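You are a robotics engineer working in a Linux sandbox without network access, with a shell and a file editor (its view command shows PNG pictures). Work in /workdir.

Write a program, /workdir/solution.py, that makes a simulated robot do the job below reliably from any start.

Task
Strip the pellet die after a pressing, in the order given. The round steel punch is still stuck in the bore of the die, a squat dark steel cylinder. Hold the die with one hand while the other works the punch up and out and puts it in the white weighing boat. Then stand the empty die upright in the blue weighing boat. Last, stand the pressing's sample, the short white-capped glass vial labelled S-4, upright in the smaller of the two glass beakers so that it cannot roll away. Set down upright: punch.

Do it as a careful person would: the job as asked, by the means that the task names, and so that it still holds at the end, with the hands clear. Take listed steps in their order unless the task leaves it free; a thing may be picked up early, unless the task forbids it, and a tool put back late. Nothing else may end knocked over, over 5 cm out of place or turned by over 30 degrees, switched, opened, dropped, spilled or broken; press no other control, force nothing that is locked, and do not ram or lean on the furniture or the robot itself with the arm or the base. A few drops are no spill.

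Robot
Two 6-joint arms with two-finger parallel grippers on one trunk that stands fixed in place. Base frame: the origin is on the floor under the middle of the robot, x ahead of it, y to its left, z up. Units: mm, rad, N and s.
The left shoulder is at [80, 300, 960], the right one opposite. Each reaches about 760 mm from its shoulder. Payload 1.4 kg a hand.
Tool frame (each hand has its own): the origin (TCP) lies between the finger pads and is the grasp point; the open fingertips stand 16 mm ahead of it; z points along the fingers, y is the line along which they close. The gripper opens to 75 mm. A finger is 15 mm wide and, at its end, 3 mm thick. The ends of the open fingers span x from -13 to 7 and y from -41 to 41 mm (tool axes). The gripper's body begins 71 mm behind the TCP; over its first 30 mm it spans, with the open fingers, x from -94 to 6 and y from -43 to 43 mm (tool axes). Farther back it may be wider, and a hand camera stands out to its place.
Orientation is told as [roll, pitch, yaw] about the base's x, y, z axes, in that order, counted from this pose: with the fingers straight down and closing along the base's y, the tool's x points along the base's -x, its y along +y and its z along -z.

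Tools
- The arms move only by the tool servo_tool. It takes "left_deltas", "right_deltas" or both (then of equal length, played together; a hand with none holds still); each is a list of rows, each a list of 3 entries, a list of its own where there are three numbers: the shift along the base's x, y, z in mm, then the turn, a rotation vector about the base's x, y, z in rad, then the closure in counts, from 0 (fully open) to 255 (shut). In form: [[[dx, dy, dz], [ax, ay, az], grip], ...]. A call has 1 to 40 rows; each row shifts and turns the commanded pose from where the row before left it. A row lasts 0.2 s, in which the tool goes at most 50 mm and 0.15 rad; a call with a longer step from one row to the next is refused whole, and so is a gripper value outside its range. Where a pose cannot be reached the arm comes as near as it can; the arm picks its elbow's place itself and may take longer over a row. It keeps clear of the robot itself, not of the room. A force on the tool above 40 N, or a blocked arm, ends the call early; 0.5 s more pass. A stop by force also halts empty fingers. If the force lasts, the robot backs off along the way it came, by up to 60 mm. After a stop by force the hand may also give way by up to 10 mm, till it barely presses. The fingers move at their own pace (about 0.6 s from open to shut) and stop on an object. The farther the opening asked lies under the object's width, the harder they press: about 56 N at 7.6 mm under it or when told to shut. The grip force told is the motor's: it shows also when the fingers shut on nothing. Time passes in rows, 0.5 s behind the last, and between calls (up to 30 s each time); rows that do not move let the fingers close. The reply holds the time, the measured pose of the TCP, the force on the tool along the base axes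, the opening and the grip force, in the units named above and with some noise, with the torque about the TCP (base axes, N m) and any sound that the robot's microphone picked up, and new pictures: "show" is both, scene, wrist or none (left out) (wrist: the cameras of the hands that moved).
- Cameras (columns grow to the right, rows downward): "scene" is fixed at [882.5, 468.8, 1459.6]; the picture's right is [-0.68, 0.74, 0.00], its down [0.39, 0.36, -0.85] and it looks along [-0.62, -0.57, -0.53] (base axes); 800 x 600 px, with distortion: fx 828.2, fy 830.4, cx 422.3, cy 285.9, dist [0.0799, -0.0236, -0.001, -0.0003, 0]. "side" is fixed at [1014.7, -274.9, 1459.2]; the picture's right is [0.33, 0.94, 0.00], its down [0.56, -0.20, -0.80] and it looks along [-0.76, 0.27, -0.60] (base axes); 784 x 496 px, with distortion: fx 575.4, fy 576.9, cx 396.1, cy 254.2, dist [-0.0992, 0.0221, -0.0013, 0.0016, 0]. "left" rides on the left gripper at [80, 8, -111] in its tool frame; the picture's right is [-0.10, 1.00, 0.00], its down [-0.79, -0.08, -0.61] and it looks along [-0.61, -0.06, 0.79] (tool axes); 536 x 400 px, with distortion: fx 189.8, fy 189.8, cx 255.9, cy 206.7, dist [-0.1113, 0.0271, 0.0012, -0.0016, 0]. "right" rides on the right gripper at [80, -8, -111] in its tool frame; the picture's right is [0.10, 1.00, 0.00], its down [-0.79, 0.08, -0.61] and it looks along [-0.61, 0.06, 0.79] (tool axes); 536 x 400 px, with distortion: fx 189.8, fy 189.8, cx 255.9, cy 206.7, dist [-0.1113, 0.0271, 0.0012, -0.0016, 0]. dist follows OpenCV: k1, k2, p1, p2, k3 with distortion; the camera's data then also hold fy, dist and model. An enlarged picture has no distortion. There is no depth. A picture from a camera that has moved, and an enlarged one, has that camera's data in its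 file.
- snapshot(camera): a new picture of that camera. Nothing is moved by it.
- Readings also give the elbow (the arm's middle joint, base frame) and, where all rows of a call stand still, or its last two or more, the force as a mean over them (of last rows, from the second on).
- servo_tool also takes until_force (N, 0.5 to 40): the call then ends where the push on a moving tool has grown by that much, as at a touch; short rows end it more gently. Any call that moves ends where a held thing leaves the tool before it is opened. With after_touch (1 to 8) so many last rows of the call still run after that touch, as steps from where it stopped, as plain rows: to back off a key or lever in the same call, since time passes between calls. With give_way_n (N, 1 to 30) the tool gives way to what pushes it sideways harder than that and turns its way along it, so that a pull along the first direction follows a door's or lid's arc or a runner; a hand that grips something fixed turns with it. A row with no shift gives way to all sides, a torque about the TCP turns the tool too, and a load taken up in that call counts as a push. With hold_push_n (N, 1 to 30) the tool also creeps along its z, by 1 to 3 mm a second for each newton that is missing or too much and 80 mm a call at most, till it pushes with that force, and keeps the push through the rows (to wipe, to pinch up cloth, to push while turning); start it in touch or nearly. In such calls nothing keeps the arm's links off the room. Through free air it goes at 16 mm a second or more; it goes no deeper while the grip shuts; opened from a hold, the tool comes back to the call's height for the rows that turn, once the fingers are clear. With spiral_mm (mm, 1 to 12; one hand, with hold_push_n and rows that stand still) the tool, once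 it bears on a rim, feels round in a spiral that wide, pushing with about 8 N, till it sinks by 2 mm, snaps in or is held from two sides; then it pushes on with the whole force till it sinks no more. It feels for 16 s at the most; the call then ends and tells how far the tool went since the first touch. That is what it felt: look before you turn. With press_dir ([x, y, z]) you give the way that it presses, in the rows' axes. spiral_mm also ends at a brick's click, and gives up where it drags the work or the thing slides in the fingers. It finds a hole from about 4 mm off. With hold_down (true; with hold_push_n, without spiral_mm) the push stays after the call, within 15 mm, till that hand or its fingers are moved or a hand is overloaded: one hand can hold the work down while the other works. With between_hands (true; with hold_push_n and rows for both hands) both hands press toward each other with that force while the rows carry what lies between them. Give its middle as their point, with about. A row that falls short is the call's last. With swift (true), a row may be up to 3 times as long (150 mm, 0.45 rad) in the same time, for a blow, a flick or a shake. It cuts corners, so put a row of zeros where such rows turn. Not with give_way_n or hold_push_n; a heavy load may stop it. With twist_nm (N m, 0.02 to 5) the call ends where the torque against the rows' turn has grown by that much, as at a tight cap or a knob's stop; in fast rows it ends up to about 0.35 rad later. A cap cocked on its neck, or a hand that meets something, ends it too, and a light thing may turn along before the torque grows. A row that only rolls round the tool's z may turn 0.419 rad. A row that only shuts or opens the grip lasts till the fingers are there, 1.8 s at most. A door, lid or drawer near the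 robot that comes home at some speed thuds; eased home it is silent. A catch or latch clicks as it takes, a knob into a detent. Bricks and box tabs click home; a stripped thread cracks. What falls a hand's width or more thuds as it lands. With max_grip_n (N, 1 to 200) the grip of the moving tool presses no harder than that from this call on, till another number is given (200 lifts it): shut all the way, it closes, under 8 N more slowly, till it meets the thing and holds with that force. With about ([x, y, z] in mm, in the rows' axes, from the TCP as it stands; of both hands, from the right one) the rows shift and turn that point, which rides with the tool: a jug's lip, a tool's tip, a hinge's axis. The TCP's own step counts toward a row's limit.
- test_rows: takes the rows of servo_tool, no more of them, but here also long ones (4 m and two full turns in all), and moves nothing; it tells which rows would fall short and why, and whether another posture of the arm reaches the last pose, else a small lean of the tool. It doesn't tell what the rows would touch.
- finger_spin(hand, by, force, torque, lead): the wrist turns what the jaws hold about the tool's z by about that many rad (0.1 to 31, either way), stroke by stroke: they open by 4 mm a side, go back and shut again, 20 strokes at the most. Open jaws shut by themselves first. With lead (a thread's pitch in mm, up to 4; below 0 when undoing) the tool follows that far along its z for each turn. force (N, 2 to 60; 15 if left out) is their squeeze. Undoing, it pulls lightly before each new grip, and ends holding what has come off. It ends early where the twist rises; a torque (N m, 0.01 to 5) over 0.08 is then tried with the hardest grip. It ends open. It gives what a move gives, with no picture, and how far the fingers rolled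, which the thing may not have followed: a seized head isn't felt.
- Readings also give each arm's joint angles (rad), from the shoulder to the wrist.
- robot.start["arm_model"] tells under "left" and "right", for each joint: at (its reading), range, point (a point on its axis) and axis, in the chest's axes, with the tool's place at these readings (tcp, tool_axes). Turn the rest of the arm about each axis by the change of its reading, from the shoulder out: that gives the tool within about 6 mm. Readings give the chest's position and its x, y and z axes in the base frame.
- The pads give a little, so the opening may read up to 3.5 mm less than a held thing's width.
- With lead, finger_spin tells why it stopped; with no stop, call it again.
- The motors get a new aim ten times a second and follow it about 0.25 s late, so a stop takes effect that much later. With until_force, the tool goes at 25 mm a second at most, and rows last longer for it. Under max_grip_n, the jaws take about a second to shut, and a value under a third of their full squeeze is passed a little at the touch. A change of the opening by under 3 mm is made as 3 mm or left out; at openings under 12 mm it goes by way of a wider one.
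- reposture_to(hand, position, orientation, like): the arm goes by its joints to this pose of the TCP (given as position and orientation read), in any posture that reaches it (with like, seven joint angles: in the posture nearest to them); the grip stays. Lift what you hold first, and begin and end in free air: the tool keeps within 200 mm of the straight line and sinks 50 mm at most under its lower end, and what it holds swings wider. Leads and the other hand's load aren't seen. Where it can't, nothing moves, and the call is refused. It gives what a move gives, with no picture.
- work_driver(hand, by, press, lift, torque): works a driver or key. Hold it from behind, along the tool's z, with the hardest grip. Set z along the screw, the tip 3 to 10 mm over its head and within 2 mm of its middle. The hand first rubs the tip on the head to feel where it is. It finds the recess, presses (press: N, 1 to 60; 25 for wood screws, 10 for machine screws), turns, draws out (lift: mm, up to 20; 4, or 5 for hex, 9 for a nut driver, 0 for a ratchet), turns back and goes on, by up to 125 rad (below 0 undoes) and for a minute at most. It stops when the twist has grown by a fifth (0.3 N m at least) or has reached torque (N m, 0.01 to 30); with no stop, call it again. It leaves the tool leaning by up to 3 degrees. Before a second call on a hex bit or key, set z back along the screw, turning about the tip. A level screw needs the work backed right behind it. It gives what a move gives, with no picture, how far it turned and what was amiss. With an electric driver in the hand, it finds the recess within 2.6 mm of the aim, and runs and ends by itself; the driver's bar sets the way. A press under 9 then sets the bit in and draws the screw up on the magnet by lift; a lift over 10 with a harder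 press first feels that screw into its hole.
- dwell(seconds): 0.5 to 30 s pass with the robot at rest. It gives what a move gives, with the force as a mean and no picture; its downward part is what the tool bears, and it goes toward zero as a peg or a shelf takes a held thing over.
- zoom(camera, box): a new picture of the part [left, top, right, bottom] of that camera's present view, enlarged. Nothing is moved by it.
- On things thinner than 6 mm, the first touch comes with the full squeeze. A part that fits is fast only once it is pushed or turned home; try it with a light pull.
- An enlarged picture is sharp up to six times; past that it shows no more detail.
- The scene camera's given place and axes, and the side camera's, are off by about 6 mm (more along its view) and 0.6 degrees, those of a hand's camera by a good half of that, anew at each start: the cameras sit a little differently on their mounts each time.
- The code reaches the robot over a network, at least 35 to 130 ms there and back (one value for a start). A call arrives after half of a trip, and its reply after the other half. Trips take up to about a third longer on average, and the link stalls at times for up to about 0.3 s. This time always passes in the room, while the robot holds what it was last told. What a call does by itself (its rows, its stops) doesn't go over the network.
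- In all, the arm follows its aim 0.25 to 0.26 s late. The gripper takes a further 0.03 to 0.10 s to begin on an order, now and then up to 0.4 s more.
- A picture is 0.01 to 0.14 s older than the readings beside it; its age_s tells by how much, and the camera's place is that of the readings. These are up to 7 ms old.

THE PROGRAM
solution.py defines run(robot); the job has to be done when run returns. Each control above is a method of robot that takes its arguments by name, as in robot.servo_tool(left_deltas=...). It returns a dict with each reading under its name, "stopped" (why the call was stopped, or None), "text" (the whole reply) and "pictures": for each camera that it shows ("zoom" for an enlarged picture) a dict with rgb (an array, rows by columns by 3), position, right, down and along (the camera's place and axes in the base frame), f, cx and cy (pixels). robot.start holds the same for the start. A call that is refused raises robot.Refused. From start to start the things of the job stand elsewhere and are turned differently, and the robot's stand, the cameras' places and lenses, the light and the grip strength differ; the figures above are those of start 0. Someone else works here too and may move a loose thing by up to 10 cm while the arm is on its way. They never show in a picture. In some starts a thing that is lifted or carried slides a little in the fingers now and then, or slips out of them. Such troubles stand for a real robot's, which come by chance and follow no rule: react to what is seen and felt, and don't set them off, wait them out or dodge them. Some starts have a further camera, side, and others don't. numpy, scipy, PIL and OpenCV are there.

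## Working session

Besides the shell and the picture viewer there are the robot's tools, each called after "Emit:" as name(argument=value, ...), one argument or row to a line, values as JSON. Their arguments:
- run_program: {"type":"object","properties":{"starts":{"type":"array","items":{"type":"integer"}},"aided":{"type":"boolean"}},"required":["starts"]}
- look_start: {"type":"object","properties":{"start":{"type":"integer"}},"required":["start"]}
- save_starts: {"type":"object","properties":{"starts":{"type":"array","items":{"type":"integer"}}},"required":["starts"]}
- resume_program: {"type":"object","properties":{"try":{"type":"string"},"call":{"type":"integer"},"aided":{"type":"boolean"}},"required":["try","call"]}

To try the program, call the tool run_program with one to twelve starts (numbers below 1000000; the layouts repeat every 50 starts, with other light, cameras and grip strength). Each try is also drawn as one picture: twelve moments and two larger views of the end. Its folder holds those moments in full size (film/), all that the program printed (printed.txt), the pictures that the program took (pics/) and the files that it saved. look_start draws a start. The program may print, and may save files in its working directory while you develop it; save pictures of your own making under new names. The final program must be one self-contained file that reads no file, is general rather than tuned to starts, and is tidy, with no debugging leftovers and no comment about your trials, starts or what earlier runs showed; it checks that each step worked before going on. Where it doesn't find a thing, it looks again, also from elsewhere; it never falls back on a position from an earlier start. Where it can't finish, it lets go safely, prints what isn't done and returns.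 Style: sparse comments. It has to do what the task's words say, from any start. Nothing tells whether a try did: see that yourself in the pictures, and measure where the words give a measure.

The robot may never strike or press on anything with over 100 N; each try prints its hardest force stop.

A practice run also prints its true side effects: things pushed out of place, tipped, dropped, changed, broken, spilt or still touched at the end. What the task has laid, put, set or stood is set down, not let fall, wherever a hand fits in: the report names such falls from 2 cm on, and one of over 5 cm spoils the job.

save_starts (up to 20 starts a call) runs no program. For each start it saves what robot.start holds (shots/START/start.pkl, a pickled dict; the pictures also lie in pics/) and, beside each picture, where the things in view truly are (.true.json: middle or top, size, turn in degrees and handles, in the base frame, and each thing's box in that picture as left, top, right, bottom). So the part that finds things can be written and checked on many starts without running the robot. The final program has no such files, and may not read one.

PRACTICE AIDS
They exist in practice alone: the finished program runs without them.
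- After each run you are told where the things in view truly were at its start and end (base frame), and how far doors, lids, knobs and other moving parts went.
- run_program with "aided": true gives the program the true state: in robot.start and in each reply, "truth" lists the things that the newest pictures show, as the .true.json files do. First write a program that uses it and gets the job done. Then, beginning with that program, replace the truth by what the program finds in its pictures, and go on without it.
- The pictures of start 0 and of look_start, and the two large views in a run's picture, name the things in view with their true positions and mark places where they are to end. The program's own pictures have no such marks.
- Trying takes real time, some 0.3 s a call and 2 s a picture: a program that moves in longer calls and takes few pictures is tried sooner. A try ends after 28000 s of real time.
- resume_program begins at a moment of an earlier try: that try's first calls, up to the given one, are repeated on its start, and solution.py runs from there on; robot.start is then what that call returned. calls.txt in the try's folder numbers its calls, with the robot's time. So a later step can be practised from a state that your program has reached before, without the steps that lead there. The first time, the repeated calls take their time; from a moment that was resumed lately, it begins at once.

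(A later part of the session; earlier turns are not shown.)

```bash
cd /workdir; sed -n 140,560p dev/main.py
```

```text
        points, tangents = [], []
        for half, corner, z in ((35.0, 12.2, 19.6), (32.5, 10.4, 20.2)):
            flat = half - corner
            y, a = np.arange(-flat, flat, pitch), np.arange(0, np.pi / 2, pitch / corner)
            p = np.r_[np.c_[np.full_like(y, half), y], flat + corner * np.c_[np.cos(a), np.sin(a)]]
            t = np.r_[np.tile([0, 1], (len(y), 1)), np.c_[-np.sin(a), np.cos(a)]]
            for k in range(4):
                quarter = turn(UP * k * np.pi / 2)
                points.append(np.c_[p, np.full(len(p), z)] @ quarter.T)
                tangents.append(np.c_[t, np.zeros(len(t))] @ quarter.T)
        return np.vstack(points), np.vstack(tangents)


class OpenFingers:
    """The wide open fingers as the hand's camera sees them, in the tool frame."""
    yaws = np.zeros(1)
    corners = np.array([(7, 50.8, -27.7), (6.5, 45.1, -13.7), (5.5, 41, 16.3), (5.5, 38.05, 16.3),
                        (-6.5, 38.05, 16.3), (-26.5, 38.05, -9.2)])

    def outline(self, eye, pitch=1.0):
        points, tangents = [], []
        for line in (self.corners, self.corners * [1, -1, 1]):
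            for a, b in zip(line, line[1:]):
                steps = np.arange(pitch / 2, np.linalg.norm(b - a), pitch)[:, None]
                points.append(a + steps * unit(b - a))
                tangents.append(np.tile(unit(b - a), (len(steps), 1)))
        return np.vstack(points), np.vstack(tangents)


def loaded_die(rise):
    """The die with the punch drawn that far out of it."""
    head = [(14.2, 43.81), (14.2, 50.8 + rise), (17, 50.81 + rise), (17, 58 + rise), (16, 59 + rise)]
    rings = [(17, 50.81 + rise), (16.8, 58.4 + rise)]
    return Lathe(list(DIE.profile) + head, DIE.rings + rings, weight=DIE.weight + PUNCH.weight)


DIE = Lathe([(26, 0), (26, 39.7), (20, 43.8)], [(26, 0), (26, 39.7), (20, 43.8), (14.4, 43.8)], weight=4.8)
PUNCH = Lathe([(14.2, 0), (14.2, 42.8), (17, 42.81), (17, 50), (16, 51)],
              [(14.2, 0), (17, 42.81), (16.8, 50.4)], weight=2.8)
VIAL = Lathe([(13.5, 1), (13.5, 43), (10, 47), (10, 51), (12.1, 51.01), (12.1, 62), (11, 63)],
             [(13.1, 0.6), (12, 51.01), (11.9, 62.5)], opaque_from=51)
LABELLED_VIAL = Lathe(VIAL.profile, VIAL.rings + [(13.5, 11.8), (13.5, 32)], opaque_from=51)
BEAKER = Lathe([(27.05, 1), (27.05, 72), (28, 75.5)], [(26.4, 1.0), (28, 75.5)], opaque_from=99)
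BOAT = Boat()
PUNCH_SEAT, DIE_TOP = 8.0, 40.0


# Finding shapes in pictures. A spread holds how far a fit may stray from its prior: three shifts and three turns.

FIXED_SPREAD = np.array([8, 8, 8, 0.01, 0.01, 0.02])
STEADY_SPREAD = np.array([8, 8, 8, 0.025, 0.025, 0.15])
LOOSE_SPREAD = np.array([8, 8, 8, 0.1, 0.1, 0.1])
HAND_SPREAD = np.array([15, 15, 15, 0.06, 0.06, 0.1])
HELD_SPREAD = np.array([8, 0.7, 8, 0.01, 0.12, 0.01])
FAINT, LIKELY, FAIR, SURE = 0.38, 0.45, 0.54, 0.64


class View:
    """A picture with its camera and its edges."""

    def __init__(self, picture):
        self.rgb = picture["rgb"]
        self.eye = np.array(picture["position"], float)
        self.axes = np.array([picture["right"], picture["down"], picture["along"]], float)
        self.focal = np.array([picture["f"], picture.get("fy", picture["f"])])
        self.centre = np.array([picture["cx"], picture["cy"]]) - 0.5
        self.dist = picture.get("dist")
        self.size = np.array(self.rgb.shape[1::-1])
        self.blurred = {}
        self.hidden = np.zeros(self.rgb.shape[:2], np.uint8)

    def project(self, points):
        q = (points - self.eye) @ self.axes.T
        xy = q[..., :2] / np.maximum(q[..., 2:], 1.0)
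        if self.dist is not None:
            k1, k2, p1, p2, _ = self.dist
            x, y = np.clip(xy[..., 0], -3, 3), np.clip(xy[..., 1], -3, 3)
            r2 = x * x + y * y
            gain = 1 + k1 * np.minimum(r2, 3) + k2 * np.minimum(r2, 3) ** 2
            xy = np.stack([x * gain + 2 * p1 * x * y + p2 * (r2 + 2 * x * x),
                           y * gain + 2 * p2 * x * y + p1 * (r2 + 2 * y * y)], -1)
        return xy * self.focal + self.centre

    def scale(self, point):
        return self.focal[0] / max((point - self.eye) @ self.axes[2], 20.0)

    def masks(self, uv):
        column, row = np.moveaxis(np.clip(uv, 0, self.size - 1).astype(int), -1, 0)
        return self.hidden[row, column] > 0

    def shows(self, uv, margin=3):
        return ((uv >= margin) & (uv < self.size - 1 - margin)).all(-1) & ~self.masks(uv)

    def hide(self, points):
        cv2.fillConvexPoly(self.hidden, cv2.convexHull(self.project(points).astype(np.int32)), 1)

    def box(self, point, radius):
        height = np.clip(radius * self.focal[0] / np.linalg.norm(point - self.eye), self.size[1] / 12, self.size[1] / 2 - 1)
        half = height * self.size / self.size[1]
        centre = np.clip(self.project(point), half, self.size - half)
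        return [int(round(v)) for v in np.r_[centre - half, centre + half]]

    def colours(self, points):
        uv = self.project(points)
        column, row = uv[self.shows(uv)].astype(int).T
        return self.rgb[row, column].astype(float)

    @cached_property
    def gradient(self):
        image = cv2.GaussianBlur(np.log(self.rgb.astype(np.float32) + 40), (0, 0), 0.9)
        return [cv2.Sobel(image, cv2.CV_32F, 1 - k, k, scale=1 / 8) for k in (0, 1)]

    @cached_property
    def noise(self):
        gx, gy = self.gradient
        return float(np.sqrt(np.percentile((gx * gx + gy * gy).sum(2), 35))) + 5e-4

    def field(self, blur):
        """Edge direction as a doubled angle, of length near 1 on any clear edge."""
        if not self.blurred:
            gx, gy = self.gradient
            xx, yy, xy = ((a * b).sum(2) for a, b in ((gx, gx), (gy, gy), (gx, gy)))
            self.blurred[0] = np.dstack([xx - yy, 2 * xy]) * ((1 - self.hidden) / (xx + yy + (3 * self.noise) ** 2))[..., None]
        blur = round(max(0.7, blur), 1)
        if blur not in self.blurred:
            field = cv2.GaussianBlur(self.blurred[0], (0, 0), blur)
            self.blurred[blur] = field / np.sqrt((field * field).sum(2, keepdims=True) + (0.8 / blur) ** 2)
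        return self.blurred[blur]

    def trace(self, points, tangents):
        uv = self.project(points)
        t = unit(self.project(points + 0.1 * tangents) - uv)
        return uv, np.stack([-t[..., 1], t[..., 0]], -1)

    def nearest_edges(self, uv, normal, width):
        """Offset along each normal of the likeliest edge, and how clear it is."""
        step = max(0.5, width / 6)
        offsets = np.arange(-15, 16) * step
        along = normal[:, ::-1] * [1, -1]
        line = uv[:, None] + offsets[None, :, None] * normal[:, None]
        across = beside = 0
        for shift in (-1.5, 0, 1.5):
            grid = (line + shift * along[:, None]).astype(np.float32)
            gx, gy = (cv2.remap(g, grid, None, cv2.INTER_LINEAR) for g in self.gradient)
            across = across + (gx * normal[:, None, :1] + gy * normal[:, None, 1:]) / 3
            beside = beside + (gx * along[:, None, :1] + gy * along[:, None, 1:]) / 3
        g, b = np.linalg.norm(across, axis=2), np.linalg.norm(beside, axis=2)
        clear = (g * g / (g * g + 10 * b * b + (2.5 * self.noise) ** 2))[:, 1:-1]
        before, here, after = g[:, :-2], g[:, 1:-1], g[:, 2:]
        peak = (here >= before) & (here > after)
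        rank = peak * clear * here ** 0.25 * np.exp(-0.5 * (offsets[1:-1] / width) ** 2)
        pick = np.arange(len(uv)), rank.argmax(1)
        bend = np.minimum(before[pick] - 2 * here[pick] + after[pick], -1e-9)
        fine = np.clip(0.5 * (before[pick] - after[pick]) / bend, -0.5, 0.5)
        return offsets[1:-1][pick[1]] + fine * step, (peak * clear)[pick]


def refine(view, shape, seed, prior, spread, start=2.5):
    """Fit the outline to the picture's edges."""
    pos, rot = seed.pos, seed.rot
    px = view.scale(pos)
    stiffness = np.diag(1 / np.square(spread))
    last = max(0.9, 0.35 * px)
    for width in np.r_[np.geomspace(max(start * px, 1.5 * last), last, 7), last, last]:
        local, tangents = shape.outline(rot.T @ (view.eye - pos))
        arm = local @ rot.T
        uv, normal = view.trace(pos + arm, tangents @ rot.T)
        seen = view.shows(uv)
        expected = max(seen.sum(), 0.65 * (~view.masks(uv)).sum(), 0.25 * len(uv))
        if seen.sum() < 20:
            return Sighting(pos, rot, 0.0)
        arm, uv, normal = arm[seen], uv[seen], normal[seen]
        offset, clear = view.nearest_edges(uv, normal, width)
        slope = np.stack([((view.project(pos + arm + 0.1 * e) - uv) * normal).sum(1) * 10 for e in np.eye(3)], 1)
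        jacobian = np.c_[slope, np.cross(arm, slope)]
        lag = np.r_[prior.pos - pos, turn_of(prior.rot @ rot.T)]
        step = np.zeros(6)
        for _ in range(4):
            weight = clear / (1 + ((offset - jacobian @ step) / (0.7 * width)) ** 2) ** 2
            weighted = jacobian.T * weight * 0.3 / width ** 2
            step = np.linalg.solve(weighted @ jacobian + stiffness, weighted @ offset + stiffness @ lag)
        pos, rot = pos + step[:3], turn(step[3:]) @ rot
    fits = clear * np.exp(-0.5 * ((offset - jacobian @ step) / last) ** 2)
    return Sighting(pos, rot, fits.sum() / expected)


def sweep(view, shape, places, rots, blur):
    """The outline's match at places that lie close together, and the best of the rotations at each."""
    middle = places.mean(0)
    field = view.field(blur * view.scale(middle))
    spots = view.project(places) - view.project(middle)
    scores = []
    for rot in rots:
        local, tangents = shape.outline(rot.T @ (view.eye - middle), pitch=3.5)
        uv, n = view.trace(middle + local @ rot.T, tangents @ rot.T)
        found = cv2.remap(field, (spots[:, None] + uv).astype(np.float32), None, cv2.INTER_LINEAR)
        doubled = np.c_[n[:, 0] ** 2 - n[:, 1] ** 2, 2 * n[:, 0] * n[:, 1]]
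        scores.append(found.reshape(len(places), -1) @ doubled.ravel().astype(np.float32) / len(uv))
    return np.max(scores, 0), np.argmax(scores, 0)


def likeliest(view, shape, patches, rots, blur, count, spacing):
    scores, best_rot = map(np.concatenate, zip(*(sweep(view, shape, p, rots, blur) for p in patches)))
    places, order, found = np.vstack(patches), np.argsort(-scores)[:6000], []
    while len(order) and len(found) < count:
        k = order[0]
        found.append(Sighting(places[k], rots[best_rot[k]], scores[k]))
        order = order[np.linalg.norm(places[order] - places[k], axis=1) > spacing]
    return found


def search(view, shape, prior, spread, reach, depths=(0,), rots=None):
    """The best fit within reach of the prior, across the line of sight."""
    ray = unit(prior.pos - view.eye)
    side = unit(np.cross(ray, view.axes[1]))
    steps = np.arange(-reach, reach + 0.1, 1.5)
    a, b = (m.reshape(-1, 1) for m in np.meshgrid(steps, steps))
    sheets = [prior.pos + a * side + b * np.cross(ray, side) + depth * ray for depth in depths]
    rots = rots or [prior.rot @ turn(UP * yaw) for yaw in shape.yaws]
    fits = [refine(view, shape, seed, Pose(prior.pos, seed.rot), spread)
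            for seed in likeliest(view, shape, sheets, rots, 0.8, 4, 5)]
    return max(fits, key=lambda s: s.score)


def best_depth(view, shape, seen, prior):
    """A rim's two edges are easily taken for each other, so try the fit somewhat nearer and farther."""
    ray = seen.pos + seen.rot[:, 2] * shape.height - view.eye
    seeds = [Pose(seen.pos + k * ray, seen.rot) for k in (-0.07, -0.035, 0.035, 0.07)]
    return best_of([seen] + [refine(view, shape, seed, Pose(prior.pos, seen.rot), HAND_SPREAD, 1.2) for seed in seeds])


def scan(view, shape, area, angle, count):
    """The likeliest poses of the shape in that area of the bench, if it is tipped by that many degrees."""
    rots = postures(angle) if angle else [turn(UP * yaw) for yaw in shape.yaws[::2]]
    cell = 2 * int(np.clip(np.linalg.norm(on_bench(area.mean(0)) - view.eye) / 28, 10, 30))
    steps = np.arange(1, cell, 2.0)
    patch = np.stack(np.meshgrid(steps, steps, [BENCH + from_foot(shape, rots[0])[2]]), -1).reshape(-1, 3)
    patches = [patch + [x, y, 0] for x in np.arange(*area[:, 0], cell) for y in np.arange(*area[:, 1], cell)]
    patches = [p for p in patches if view.shows(view.project(p.mean(0)), -40 * view.scale(p.mean(0)))]
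    return likeliest(view, shape, patches, rots, 1.0, count, 25) if patches else []


def any_posture(view, shape, spots):
    """Fits resting near those spots, upright, leaning, lying or upside down; the best supported first."""
    steps = np.arange(-44, 45, 2.0)
    patch = np.stack(np.meshgrid(steps, steps, [0]), -1).reshape(-1, 3)
    seeds = []
    for spot, (angle, count) in product(spots, ((0, 3), (20, 2), (40, 2), (57, 2), (73, 3), (LYING, 8), (105, 2), (180, 2))):
        found = [likeliest(view, shape, [spot + patch + from_foot(shape, rot)], [rot], 1.0, 3, 4) for rot in postures(angle)]
        seeds += sorted(chain(*found), key=lambda seed: -seed.score)[:count]
    fits = [refine(view, shape, seed, seed, LOOSE_SPREAD) for seed in seeds]
    fits += [refine(view, shape, seed, seed, STEADY_SPREAD) for seed in seeds if steady(seed.rot)]
    return sorted(fits, key=lambda fit: (0.35 - fit.score) * len(shape.outline(fit.rot.T @ (view.eye - fit.pos))[0]))


def best_of(sightings, enough=1.0):
    best = None
    for seen in filter(None, sightings):
        if best is None or seen.score > best.score:
            best = seen
        if best.score > enough:
            break
    return best


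def blueness(view, boat):
    rim = BOAT.outline(None)[0] * [0.985, 0.985, 1]
    red, _, blue = view.colours(boat.pos + rim @ boat.rot.T).T
    return float(np.percentile((blue - red) / (blue + red + 1), 65)) if len(red) else 0.0


def white_capped(view, vial):
    cap = view.colours(placed(hull_of([(4, 54), (8, 57), (4, 60)]), vial)[:, :3])
    return len(cap) > 0 and np.median(cap) > 1.2 * np.median(view.rgb)


# The arms. Joints: swing, shoulder, elbow, wrist pitch, wrist yaw, roll.

UPPER, FORE, LINK, CRANK = 264.0, 252.25, 74.0, 0.2402
WRIST = np.array([-44.0, 0.0, -166.3])
FINGERTIP = np.array([-0.5, 0.0, 16.0])
LOW = np.array([-2.5, -1.536, CRANK + 0.25, -1.536, -1.536, -2.059])
HIGH = np.array([2.5, 2.059, 3.054, 1.536, 1.536, 2.059])
PLAY = np.array([0.004, 0.008, 0.007, 0.007, 0.005, 0.005])
STIFFNESS = np.array([80.0, 80.0, 80.0, 10.0, 10.0, 10.0])
DOWN = np.diag([-1.0, 1.0, -1.0])
OPEN = 75.0
HEADINGS = np.arange(-130, 131, 5)


def attitude(heading, lean):
    """Fingers leaning from the vertical toward the heading, both in degrees, and closing level."""
    return turn(UP * np.radians(heading)) @ turn([0, -np.radians(lean), 0]) @ DOWN


def forward(rot):
    return unit(np.cross(rot[:, 1], UP))


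def lean_of(rot):
    return float(np.degrees(np.arctan2(rot[:, 2] @ forward(rot), -rot[2, 2])))


def landing(shape, hold, foot, heading, lying=False):
    """The hand's pose in which what it holds rests at that place."""
    axis = hold.rot[:, 2]
    across = unit([0, 1, 0] - axis[1] * axis)
    posture = turn(UP * np.radians(heading)) @ tipped(0, lying * np.copysign(LYING, -axis[0]))
    rot = posture @ np.array([np.cross(across, axis), across, axis])
    return Pose(foot + from_foot(shape, posture) - rot @ hold.pos, rot)


def shifted(pose, back=0.0, up=0.0, aside=0.0):
    return Pose(pose.pos - back * forward(pose.rot) + up * UP + aside * pose.rot[:, 1], pose.rot)


def distance(a, b, lever):
    return max(np.linalg.norm(b.pos - a.pos), lever * np.linalg.norm(turn_of(b.rot @ a.rot.T)))


def between(a, b, step):
    spin, count = turn_of(b.rot @ a.rot.T), int(distance(a, b, 250) / step) + 1
    return [Pose(a.pos + t * (b.pos - a.pos), turn(t * spin) @ a.rot) for t in np.linspace(0, 1, count + 1)[1:]]


def joints_for(side, pose):
    x, y, h = pose.pos + pose.rot @ WRIST - [60, 300 * side, 960]
    swing = np.arctan2(y, x)
    local = turn(-UP * swing) @ pose.rot
    z = local[:, 2]
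    pitch = np.arctan2(z[0], z[2]) % (2 * np.pi)
    r, h = np.hypot(x, y) - 20 - LINK * np.sin(pitch), h - LINK * np.cos(pitch)
    bend = np.arccos(np.clip((r * r + h * h - UPPER ** 2 - FORE ** 2) / (2 * UPPER * FORE), -1, np.cos(LOW[2] - CRANK)))
    shoulder = np.arctan2(r, h) - np.arctan2(FORE * np.sin(bend), UPPER + FORE * np.cos(bend))
    level = np.array([np.cos(pitch), 0, -np.sin(pitch)])
    roll = np.arctan2(np.cross(level, local[:, 0]) @ z, level @ local[:, 0])
    return np.array([swing, shoulder, bend + CRANK, pitch - shoulder - bend - CRANK, np.arcsin(np.clip(z[1], -1, 1)), roll])


def pose_for(side, q):
    angles = np.array([q[1], q[1] + q[2] - CRANK, q[1] + q[2] + q[3]])
    lengths = np.array([UPPER, FORE, LINK])
    swing = turn(UP * q[0])
    rot = swing @ turn([0, angles[2], 0]) @ turn([-q[4], 0, 0]) @ turn(UP * q[5])
    wrist = swing @ [20 + lengths @ np.sin(angles), 0, lengths @ np.cos(angles)] + [60, 300 * side, 960]
    return Pose(wrist - rot @ WRIST, rot)


def jacobian_for(side, q):
    here = pose_for(side, q)
    nudged = [pose_for(side, q + 1e-5 * e) for e in np.eye(6)]
    return np.array([np.r_[p.pos - here.pos, turn_of(p.rot @ here.rot.T)] for p in nudged]).T / 1e-5


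@lru_cache
def hand_spheres(opening):
    """The hand as spheres (x, y, z, radius) in the tool frame."""
    spheres = [(80, 0, -111, 20), (55, 0, -115, 7), (35, 0, -118, 7), (15, 0, -121, 7), (-44, 0, -185, 42)]
    spheres += [(-44, 0, z, 32) for z in (-105, -130, -155)]
    spheres += [(x, y, -78, 10) for x in (-84, -64, -44, -24, -4) for y in (-35, -18, 0, 18, 35)]
    for z, edge in ((15, -7), (10, -11), (4, -16), (-4, -22), (-14, -30), (-24, -38), (-35, -47), (-46, -64), (-60, -92)):
        r = 3.5 - z / 8
        spheres += [(x, s * (opening / 2 + r), z, r) for x in np.linspace(edge + r, 6 - r, 5) for s in (1, -1)]
    return np.array(spheres, float)


def clearance(spheres, obstacles):
    gaps = [99.0]
    for middle, radius, top in obstacles:
        beside, above = np.hypot(*(spheres[:, :2] - middle).T) - radius, spheres[:, 2] - top
        gap = np.where((beside > 0) & (above > 0), np.hypot(beside, above), np.maximum(beside, above))
        gaps.append((gap - spheres[:, 3]).min())
    return min(gaps)


def gap_between(a, b):
    return (cdist(a[:, :3], b[:, :3]) - a[:, None, 3] - b[None, :, 3]).min()


class Hand:
    """One arm. Its readings are off by joint errors that are learnt from what its camera sees."""

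    def __init__(self, name, start):
        self.name, self.side = name, 1 if name == "left" else -1
        self.error, self.shift = np.zeros(6), np.zeros(3)
        self.doubt = np.diag(np.square([0.015, 0.015, 0.015, 0.04, 0.04, 0.04]))
        self.slack = np.zeros(6)
        self.opening, self.load = OPEN, 0.0
        self.held = self.hold = self.hold_width = self.taken_at = None
        self.carrying = False
        self.note(start)
        self.aim = self.looked_from = self.read
        self.lens = start["pictures"][name]
        self.mount = np.zeros(3)
        view, (pos, rot) = View(self.lens), self.pose
        self.eye, self.eye_axes = rot.T @ (view.eye - pos), view.axes @ rot
        self.home = Pose(np.array([340.0, 330.0 * self.side, BENCH + 200]), attitude(0, 40))

    def note(self, reading):
        rot = Rotation.from_euler("xyz", reading[self.name + "_orientation"]).as_matrix() @ DOWN
        self.read = joints_for(self.side, Pose(np.array(reading[self.name + "_position"]), rot))
        self.width = reading[self.name + "_width"]

    @property
    def pose(self):
        pos, rot = pose_for(self.side, self.read + self.error)
        return Pose(pos + self.shift, rot)

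    def reading_at(self, pose):
        return joints_for(self.side, Pose(pose.pos - self.shift, pose.rot)) - self.error

    @property
    def bias(self):
        """What the aim leads the joints by, apart from play and load."""
        return self.aim - self.read - PLAY * self.slack - self.load * self.give(self.read)

    def give(self, joints):
        """How far the joints yield to each newton of downward force."""
        return jacobian_for(self.side, joints)[2] / 1000 / STIFFNESS

    def bearing(self, bias):
```

```bash
cd /workdir; sed -n 560,960p dev/main.py
```

```text
    def bearing(self, bias):
        """The downward force on the hand, from how far the joints lag."""
        give = self.give(self.read)
        return self.load + give @ (self.bias - bias) / (give @ give)

    def ease(self, pose):
        """1 well within the joints' ranges, 0 at their ends or where the other arm begins."""
        q = self.reading_at(pose)
        margins = np.minimum(q - LOW, HIGH - q) / [0.3, 0.3, 0.5, 0.3, 0.3, 0.3]
        return min(1.0, margins.min(), (self.side * pose.pos[1] + 200) / 40)

    def rows(self, waypoints=(), step=30.0, load=None, bias=None):
        """Servo rows through the waypoints that make up for the joints' play and for the load."""
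        bias = self.bias if bias is None else bias
        path = [self.pose]
        for pose in waypoints:
            path += between(path[-1], pose, step)
        joints = [self.reading_at(pose) for pose in path]
        loads = np.linspace(self.load, self.load if load is None else load, len(path))
        closure = int(round(255 * (1 - self.opening / OPEN)))
        rows = []
        for before, q, self.load in zip(joints, joints[1:], loads[1:]):
            travel = np.sign(q - before) * np.maximum(np.abs(q - before) - 0.001, 0)
            self.slack = np.clip(self.slack + travel / 0.0015, -1, 1)
            aim = np.clip(q + bias + PLAY * self.slack + self.load * self.give(q), LOW - 0.03, HIGH + 0.03)
            old, new = pose_for(self.side, self.aim), pose_for(self.side, aim)
            shift, spin = new.pos - old.pos, turn_of(new.rot @ old.rot.T)
            count = int(max(np.linalg.norm(shift) / 49, np.linalg.norm(spin) / 0.147)) + 1
            rows += [[(shift / count).tolist(), (spin / count).tolist(), closure]] * count
            self.aim = aim
        return rows or [[[0, 0, 0], [0, 0, 0], closure]]

    def view(self, picture=None):
        view = View(picture or self.lens)
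        if picture:
            rot = view.axes.T @ self.eye_axes
            self.read = joints_for(self.side, Pose(view.eye - rot @ self.eye, rot))
        pos, rot = self.pose
        view.eye, view.axes = pos + rot @ (self.eye + self.mount), self.eye_axes @ rot.T
        return view

    def learn(self, seen, where):
        """Correct the hand's pose so that what was seen comes near the pose expected; returns the thing's pose."""
        moved = min(np.linalg.norm(self.read - self.looked_from), 1.0)
        self.looked_from = self.read
        self.doubt = self.doubt + np.diag(np.square(np.array([1, 1, 1, 3, 3, 3]) * (0.001 + 0.005 * moved)))
        old, upright = self.pose, tilt(where.rot) < UPRIGHT
        j = jacobian_for(self.side, self.read + self.error)
        effect = np.r_[j[:3] + np.cross(j[3:].T, seen.pos - old.pos).T, j[3:5]]
        miss = np.r_[where.pos - seen.pos, np.cross(seen.rot[:, 2], where.rot[:, 2])[:2]]
        noise = np.diag(np.square([12, 12, 0.7, 0.012, 0.012] if upright else [12, 12, 3, 0.15, 0.15]))
        gain = self.doubt @ effect.T @ np.linalg.inv(effect @ self.doubt @ effect.T + noise)
        self.error = self.error + gain @ miss
        self.doubt = self.doubt - gain @ effect @ self.doubt
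        spin = self.pose.rot @ old.rot.T
        unshifted = self.pose.pos + spin @ (seen.pos - old.pos) - self.shift
        self.shift = np.clip(where.pos - unshifted, -18, 18) * [1, 1, 0]
        pos = unshifted + self.shift
        return Pose(np.r_[pos[:2], where.pos[2]]) if upright else Pose(pos, spin @ seen.rot)

    def take(self, thing, where):
        pos, rot = self.pose
        axis = unit(rot.T @ where.rot[:, 2] * [1, 0, 1])
        self.hold = Pose(rot.T @ (where.pos - pos) * [1, 0, 1], np.c_[np.cross([0, 1, 0], axis), [0, 1, 0], axis])
        self.held, self.hold_width, self.taken_at = thing, self.width, self.pose

    def release(self):
        self.held, self.carrying = None, False

    @property
    def cargo(self):
        pos, rot = self.pose
        return Pose(pos + rot @ self.hold.pos, rot @ self.hold.rot)

    def landing(self, foot, heading, lying=False):
        return landing(self.held.shape, self.hold, foot, heading, lying)

    def spheres(self):
        spheres = hand_spheres(round(self.width))
        return np.r_[spheres, placed(self.held.shape.hull, self.hold)] if self.held else spheres


# The things of the job.

class Grip(namedtuple("Grip", "height past width force leans")):
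    """The fingertips' height and reach past the thing's axis, its width there, the squeeze and the leans that suit."""

    def pose(self, where, heading, lean):
        rot = attitude(heading, lean)
        tips = self.height * UP + np.sign(lean) * self.past * forward(rot)
        return Pose(where.pos + where.rot @ (tips - rot @ FINGERTIP), where.rot @ rot)

    def hold(self, lean):
        pos, rot = self.pose(Pose(np.zeros(3)), 0, lean)
        return Pose(-rot.T @ pos, rot.T)

    @property
    def opening(self):
        return min(self.width + 22, OPEN)


ANY_LEAN = [*range(30, 70, 5), *range(-30, -70, -5)]
CROSSWISE = [*range(70, 155, 10), *range(-70, -155, -10)]
HOLD_DIE = Grip(31, 2, 52, 200, [59])
PULL_PUNCH = Grip(53.5, 5, 34, 200, [63])
LIFT_DIE = Grip(31, 8, 52, 200, range(30, 60, 5))
LIFT_PUNCH = Grip(44, 5, 34, 200, range(30, 70, 5))
LIFT_VIAL = Grip(57, 2, 24, 20, range(20, 50, 2))
DIE_GRIPS = LIFT_DIE, LIFT_DIE._replace(leans=ANY_LEAN), Grip(20, 8, 52, 200, CROSSWISE)
PUNCH_GRIPS = LIFT_PUNCH, LIFT_PUNCH._replace(leans=ANY_LEAN), Grip(18, 5, 28.4, 200, CROSSWISE)
VIAL_GRIPS = LIFT_VIAL, Grip(38, 2, 27, 20, ANY_LEAN), Grip(24, 3, 27, 20, CROSSWISE)
ROUNDS = 20


class Thing:
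    """Something on the bench. What is handled has grips to lift it, to stand it up and to lay it down."""

    def __init__(self, name, shape, grips=(None, None, None), seat=0.0, blue=None):
        self.name, self.shape, self.seat, self.blue = name, shape, seat, blue
        self.lift, self.righting, self.laying = grips
        self.pose, self.dropped = None, False

    @property
    def pos(self):
        return self.pose.pos

    @property
    def upright(self):
        return tilt(self.pose.rot) < UPRIGHT

    @property
    def obstacle(self):
        points = placed(self.shape.hull, self.pose)
        middle = points[:, :2].mean(0)
        return Obstacle(middle, np.hypot(*(points[:, :2] - middle).T).max(), points[:, 2].max())

    def coloured_like(self, view, seen):
        return self.blue is None or (blueness(view, seen) > 0.15) == self.blue

    def is_in(self, vessel, within=28):
        return bool(self.pose and vessel.pose) and apart(self.obstacle.middle, vessel.pos) < within


class Job:
    def __init__(self, robot):
        self.robot = robot
        self.hands = self.left, self.right = Hand("left", robot.start), Hand("right", robot.start)
        self.fixed = {name: robot.start["pictures"][name] for name in ("scene", "side") if name in robot.start["pictures"]}
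        self.sag = dict.fromkeys(self.fixed, 0.0)
        self.die = Thing("die", loaded_die(0), DIE_GRIPS, seat=7.0)
        self.punch = Thing("punch", PUNCH, PUNCH_GRIPS, seat=3.0)
        self.vial = Thing("vial", VIAL, VIAL_GRIPS, seat=4.0)
        self.white = Thing("white boat", BOAT, blue=False)
        self.blue = Thing("blue boat", BOAT, blue=True)
        self.beaker = Thing("small beaker", BEAKER)
        self.vessels = [self.blue, self.white, self.beaker]
        self.things = self.vessels + [self.die, self.vial, self.punch]
        self.chores = [(self.punch, self.white), (self.die, self.blue), (self.vial, self.beaker)]
        self.footings, self.misses, self.pinning = [], [], []

    def other(self, hand):
        return self.right if hand is self.left else self.left

    # Moving

    def play(self, rows, **options):
        length = max(map(len, rows.values()))
        rows = {hand: own + hand.rows() * (length - len(own)) for hand, own in rows.items()}
        for k in range(0, length, 40):
            reply = self.robot.servo_tool(**{hand.name + "_deltas": own[k:k + 40] for hand, own in rows.items()}, **options)
            trouble = reply["stopped"]
            for hand in self.hands:
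                hand.note(reply)
                if hand.held and hand.width < hand.hold_width - 7:
                    trouble = f"the {hand.held.name} left the fingers"
                    hand.held.pose, hand.held.dropped = Pose(on_bench(hand.cargo.pos)), True
                    hand.release()
            if trouble:
                for hand in rows:
                    hand.aim, hand.load = hand.read, 0.0
                raise Setback(trouble)

    def move(self, paths, step=30.0, within=None):
        """Follow the paths, then correct until each hand is within that many mm of its last pose."""
        for hand in paths:
            if np.abs(hand.bias).max() > 0.12:  # the robot has cut its aim short at a joint's limit
                hand.aim = hand.aim - hand.bias
        for _ in range(6):
            self.play({hand: hand.rows(path, step) for hand, path in paths.items()})
            paths = {hand: path[-1:] for hand, path in paths.items() if within and distance(hand.pose, path[-1], 70) > within}
            if not paths:
                return
        for hand, path in paths.items():
            if distance(hand.pose, path[-1], 70) > 4 + 2 * within:
                raise Setback(f"the {hand.name} hand doesn't get to its place")

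    def grip(self, hand, opening, force=200):
        hand.opening = opening
        self.play({hand: hand.rows()}, max_grip_n=force)

    def obstacles(self, *but):
        carried = [hand.held for hand in self.hands if hand.carrying]
        return [thing.obstacle for thing in self.things if thing.pose and thing not in carried and thing not in but]

    def route(self, hand, goal, margin, start=None):
        """A way just high enough over all that stands about, to the goal or above it. Cargo is carried low."""
        start = start or hand.pose
        path = [start] + between(start, goal, 25)
        if hand.carrying:
            path = [Pose(np.r_[pos[:2], goal.pos[2] - apart(pos, goal.pos) / 2], rot) for pos, rot in path]
        spheres, obstacles, needs = hand.spheres(), self.obstacles(), []
        for pose in path:
            x, y, z, r = placed(spheres, pose).T
            floor = np.full_like(z, BENCH)
            for middle, radius, top in obstacles:
                over = np.hypot(x - middle[0], y - middle[1]) < radius + r + margin
                floor[over] = np.maximum(floor[over], top)
            needs.append(pose.pos[2] + (floor + 0.7 * margin + r - z).max())
        return [Pose(np.r_[pos[:2], max(pos[2], *needs[max(k - 1, 0):k + 2])], rot) for k, (pos, rot) in enumerate(path)]

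    def park(self, hand):
        if hand.pose.pos[2] < BENCH + 80:
            self.move({hand: [shifted(hand.pose, up=45)]}, 12)
        if distance(hand.pose, hand.home, 70) > 40:
            self.move({hand: self.route(hand, hand.home, 35)}, 45)

    # Looking

    def placed_view(self, camera, picture=None):
        if isinstance(camera, Hand):
            return camera.view(picture)
        view = View(picture or self.fixed[camera])
        view.eye[2] += self.sag[camera]
        return view

    def picture(self, camera, point=None, radius=None):
        name = camera.name if isinstance(camera, Hand) else camera
        if point is None:
            return self.placed_view(camera, self.robot.snapshot(camera=name)["pictures"][name])
        box = self.placed_view(camera).box(point, radius)
        return self.placed_view(camera, self.robot.zoom(camera=name, box=box)["pictures"]["zoom"])

    def covers(self, camera, point):
        view = self.placed_view(camera)
        return view.shows(view.project(point))

    def calibrate(self, hand):
        """Find where the hand's camera sits by its view of the open fingers."""
        best = 0.5
        for lean in (40, 25, 55, 15):
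            self.move({hand: [Pose(hand.home.pos, attitude(0, lean))]})
            view = self.picture(hand, hand.pose.pos, 50)
            seen = search(view, OpenFingers(), hand.pose, [5, 5, 5, 0.003, 0.003, 0.003], 10, np.arange(-15, 16, 3))
            if seen.score > best:
                best, hand.mount = seen.score, hand.mount + hand.pose.rot.T @ (hand.pose.pos - seen.pos)
            if best > 0.68:
                return

    def resting(self, view, thing, seen):
        """The sighting slid along the line of sight until the thing rests on the die, in a vessel or on the bench."""
        score = seen.score + 0.07 * (thing is self.vial and tilt(seen.rot) > 45)  # lying glass has faint edges
        if score < LIKELY or not thing.coloured_like(view, seen) or thing is self.vial and not white_capped(view, seen):
            return None
        rot = tipped(bearing_of(seen.rot), tilt(seen.rot)) if thing.lift and tilt(seen.rot) >= UPRIGHT else np.eye(3)
        ray = middle_of(thing.shape, seen) - view.eye
        over_foot = middle_of(thing.shape, Pose(from_foot(thing.shape, rot), rot))[2]
        floors = [(self.die.pos[2] + DIE_TOP, self.die)] if thing is self.punch and ray[2] + view.eye[2] > BENCH + 48 else []
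        floors += [(BENCH + thing.seat, vessel) for vessel in self.vessels if vessel.pose]
        for floor, base in floors + [(BENCH, None)]:
            foot = view.eye + ray * (floor + over_foot - view.eye[2]) / ray[2] - over_foot * UP
            if base and apart(foot, base.pos) < 28:
                break
        if thing in (self.punch, self.vial) and base is not self.die and apart(foot, self.die.obstacle.middle) < 28:
            return None
        pos = foot + from_foot(thing.shape, rot)
        rests = Sighting(pos, rot, score - 0.04 * sum(miss.thing is thing and apart(miss.pos, pos) < 15 for miss in self.misses))
        return rests if steady(rot) or clearance(placed(thing.shape.hull, rests), self.obstacles(thing)) < 8 else None

    def inspect(self, camera, thing, guess, reach):
        """A close look for the thing in about the pose guessed."""
        middle = middle_of(thing.shape, guess)
        if not self.covers(camera, middle):
            return None
        view = self.picture(camera, middle, 45 + reach)
        if isinstance(camera, Hand):
            seen = search(view, thing.shape, guess, HAND_SPREAD, reach, np.linspace(-30, 30, 5))
        else:
            seen = search(view, thing.shape, guess, LOOSE_SPREAD if thing.lift else FIXED_SPREAD, reach)
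            if thing.shape is BOAT and seen.score > 0.72:
                self.sag[camera] += 0.6 * (BENCH - seen.pos[2])
        return self.resting(view, thing, seen)

    def study(self, camera, thing, guess):
        """A close look round the place guessed for the thing in any posture."""
        spots = [on_bench(middle_of(thing.shape, guess))]
        if not thing.lift or not self.covers(camera, spots[0] + 20 * UP):
            return None
        if thing is self.punch and apart(spots[0], self.die.pos) < 45:
            spots.append(self.die.pos + DIE_TOP * UP)
        view = self.picture(camera, spots[-1] + 20 * UP, 60 + 20 * len(spots))
        return next(filter(None, (self.resting(view, thing, fit) for fit in any_posture(view, thing.shape, spots))), None)

    def hunt(self, camera, thing, area):
        """Close looks at the likeliest places in that area; a thing that was handled may have fallen over."""
        view = self.picture(camera)
        guesses = [guess for guess in scan(view, thing.shape, area, 0, 7) if thing.coloured_like(view, guess)]
        if not (thing.lift and thing.pose):
            yield from (self.inspect(camera, thing, guess, 12) for guess in guesses)
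            return
        studied = []
        for guess in sorted(guesses + scan(view, thing.shape, area, LYING, 10), key=lambda guess: -guess.score):
            spot = middle_of(thing.shape, guess)
            if len(studied) < 5 and all(apart(spot, other) > 35 for other in studied):
                studied.append(spot)
                yield self.study(camera, thing, guess)

    def from_above(self, hand, spot, height, looks):
        """The best of those looks, taken with the hand that high over the spot."""
        heading = np.degrees(np.arctan2(spot[1] - 300 * hand.side, spot[0] - 60))
        poses = [Pose(on_bench([min(spot[0], 570), spot[1]], height), attitude(heading, lean)) for lean in (5, 15, 30)]
        self.move({hand: self.route(hand, next((p for p in poses if hand.ease(p) > 0.2), poses[-1]), 35)}, 45)
        seen = best_of(looks, SURE)
        self.park(hand)
        return seen

    def rounds_of_looks(self, thing, wide):
        """From where the thing was last seen to the whole bench; for a thing not seen yet, all in one round."""
        area = around(thing.pos, 300) if thing.pose else AREA
        afar = chain.from_iterable(self.hunt(camera, thing, area) for camera in self.fixed)
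        by_hand = (self.from_above(hand, [x, 150 * hand.side], 170, self.hunt(hand, thing, area))
                   for x in (400, 520) for hand in self.hands)
        if not thing.pose:
            return [chain(afar, by_hand)]
        there = chain((self.inspect(camera, thing, thing.pose, 20) for camera in self.fixed),
                      (self.study(camera, thing, thing.pose) for camera in self.fixed))
        near = chain.from_iterable(self.hunt(camera, thing, around(thing.pos, 140)) for camera in self.fixed)
        return [there, near, afar, by_hand] if wide else [there, near]

    def plausible(self, thing, seen):
        """Whether the sighting tells nothing that would call for a second look."""
        if seen.score > SURE or not (thing.lift and thing.pose):
            return True
        return not thing.dropped and tilt(seen.rot) < UPRIGHT and apart(seen.pos, thing.pos) < 25

    def locate(self, thing, wide=True):
        best = None
        for k, looks in enumerate(self.rounds_of_looks(thing, wide)):
            seen = best_of(looks, FAIR if k == 0 and thing.pose and not thing.dropped else SURE)
            settled = seen and self.plausible(thing, seen)
            if seen and not settled:
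                hand = self.left if seen.pos[1] > 0 else self.right
                second = map(self.study, [hand], [thing], [seen])
                seen = best_of([seen, self.from_above(hand, middle_of(thing.shape, seen), 120, second)])
            best = best_of([best, seen])
            if settled or best and best.score > FAIR:
                break
        if not best or best.score < FAIR and thing.pose and apart(best.pos, thing.pos) > 70:
            return False
        self.footings += [] if thing.pose else [best.pos[:2]]
        thing.pose = Pose(best.pos, best.rot)
        return True

    def look_for_punch_in_die(self):
        """Give the die the shape that fits it best: empty, or with the punch drawn some way out."""
        shapes = [DIE] + [loaded_die(rise) for rise in range(0, 37, 3)]
        scores = np.zeros(len(shapes))
        for camera in self.fixed:
            view = self.picture(camera, self.die.pos + 45 * self.die.pose.rot[:, 2], 70)
            body = search(view, DIE, self.die.pose, FIXED_SPREAD, 20)
            scores += [refine(view, shape, body, body, FIXED_SPREAD / 2).score for shape in shapes]
        self.die.shape = shapes[scores.argmax()]

    def take_stock(self):
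        """Find everything anew. A boat that isn't found lying flat may be tipped by what rests on its rim."""
        in_doubt = self.punch.pose and apart(self.punch.pos, self.die.pos) < 45
        self.pinning = []
        for thing in self.things:
            if in_doubt and thing in (self.die, self.punch):
                self.look_for_punch_in_die()
            if thing is self.punch and self.die.shape is not DIE:
                thing.pose, thing.dropped = None, False
                continue
            loads = [load for load, _ in self.chores if thing in self.vessels and load.is_in(thing, 65)]
            if not self.locate(thing, wide=not loads):
                if not loads:
                    raise Impasse(f"the {thing.name} isn't to be seen")
                self.pinning += loads if thing.shape is BOAT else []

    def sight(self, hand, thing, where, reach):
        """The thing's pose as this hand's camera has it; None if it isn't near the pose expected."""
        view = self.picture(hand, middle_of(thing.shape, where), 45 + reach)
        if hand.held:
            view.hide(placed(hand.held.shape.hull, hand.cargo)[:, :3])
        seen = search(view, thing.shape, where, HAND_SPREAD, reach, np.linspace(-0.6, 0.6, 5) * reach)
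        seen = best_depth(view, thing.shape, seen, where)
        enough = LIKELY if tilt(where.rot) < UPRIGHT and thing is not self.beaker else FAINT
        if seen.score < enough or not thing.coloured_like(view, seen) or tilt(where.rot.T @ seen.rot) > 12:
            return None
        return hand.learn(seen, where) if apart(seen.pos, where.pos) < reach + 5 else None

    def check_hold(self, hand):
```

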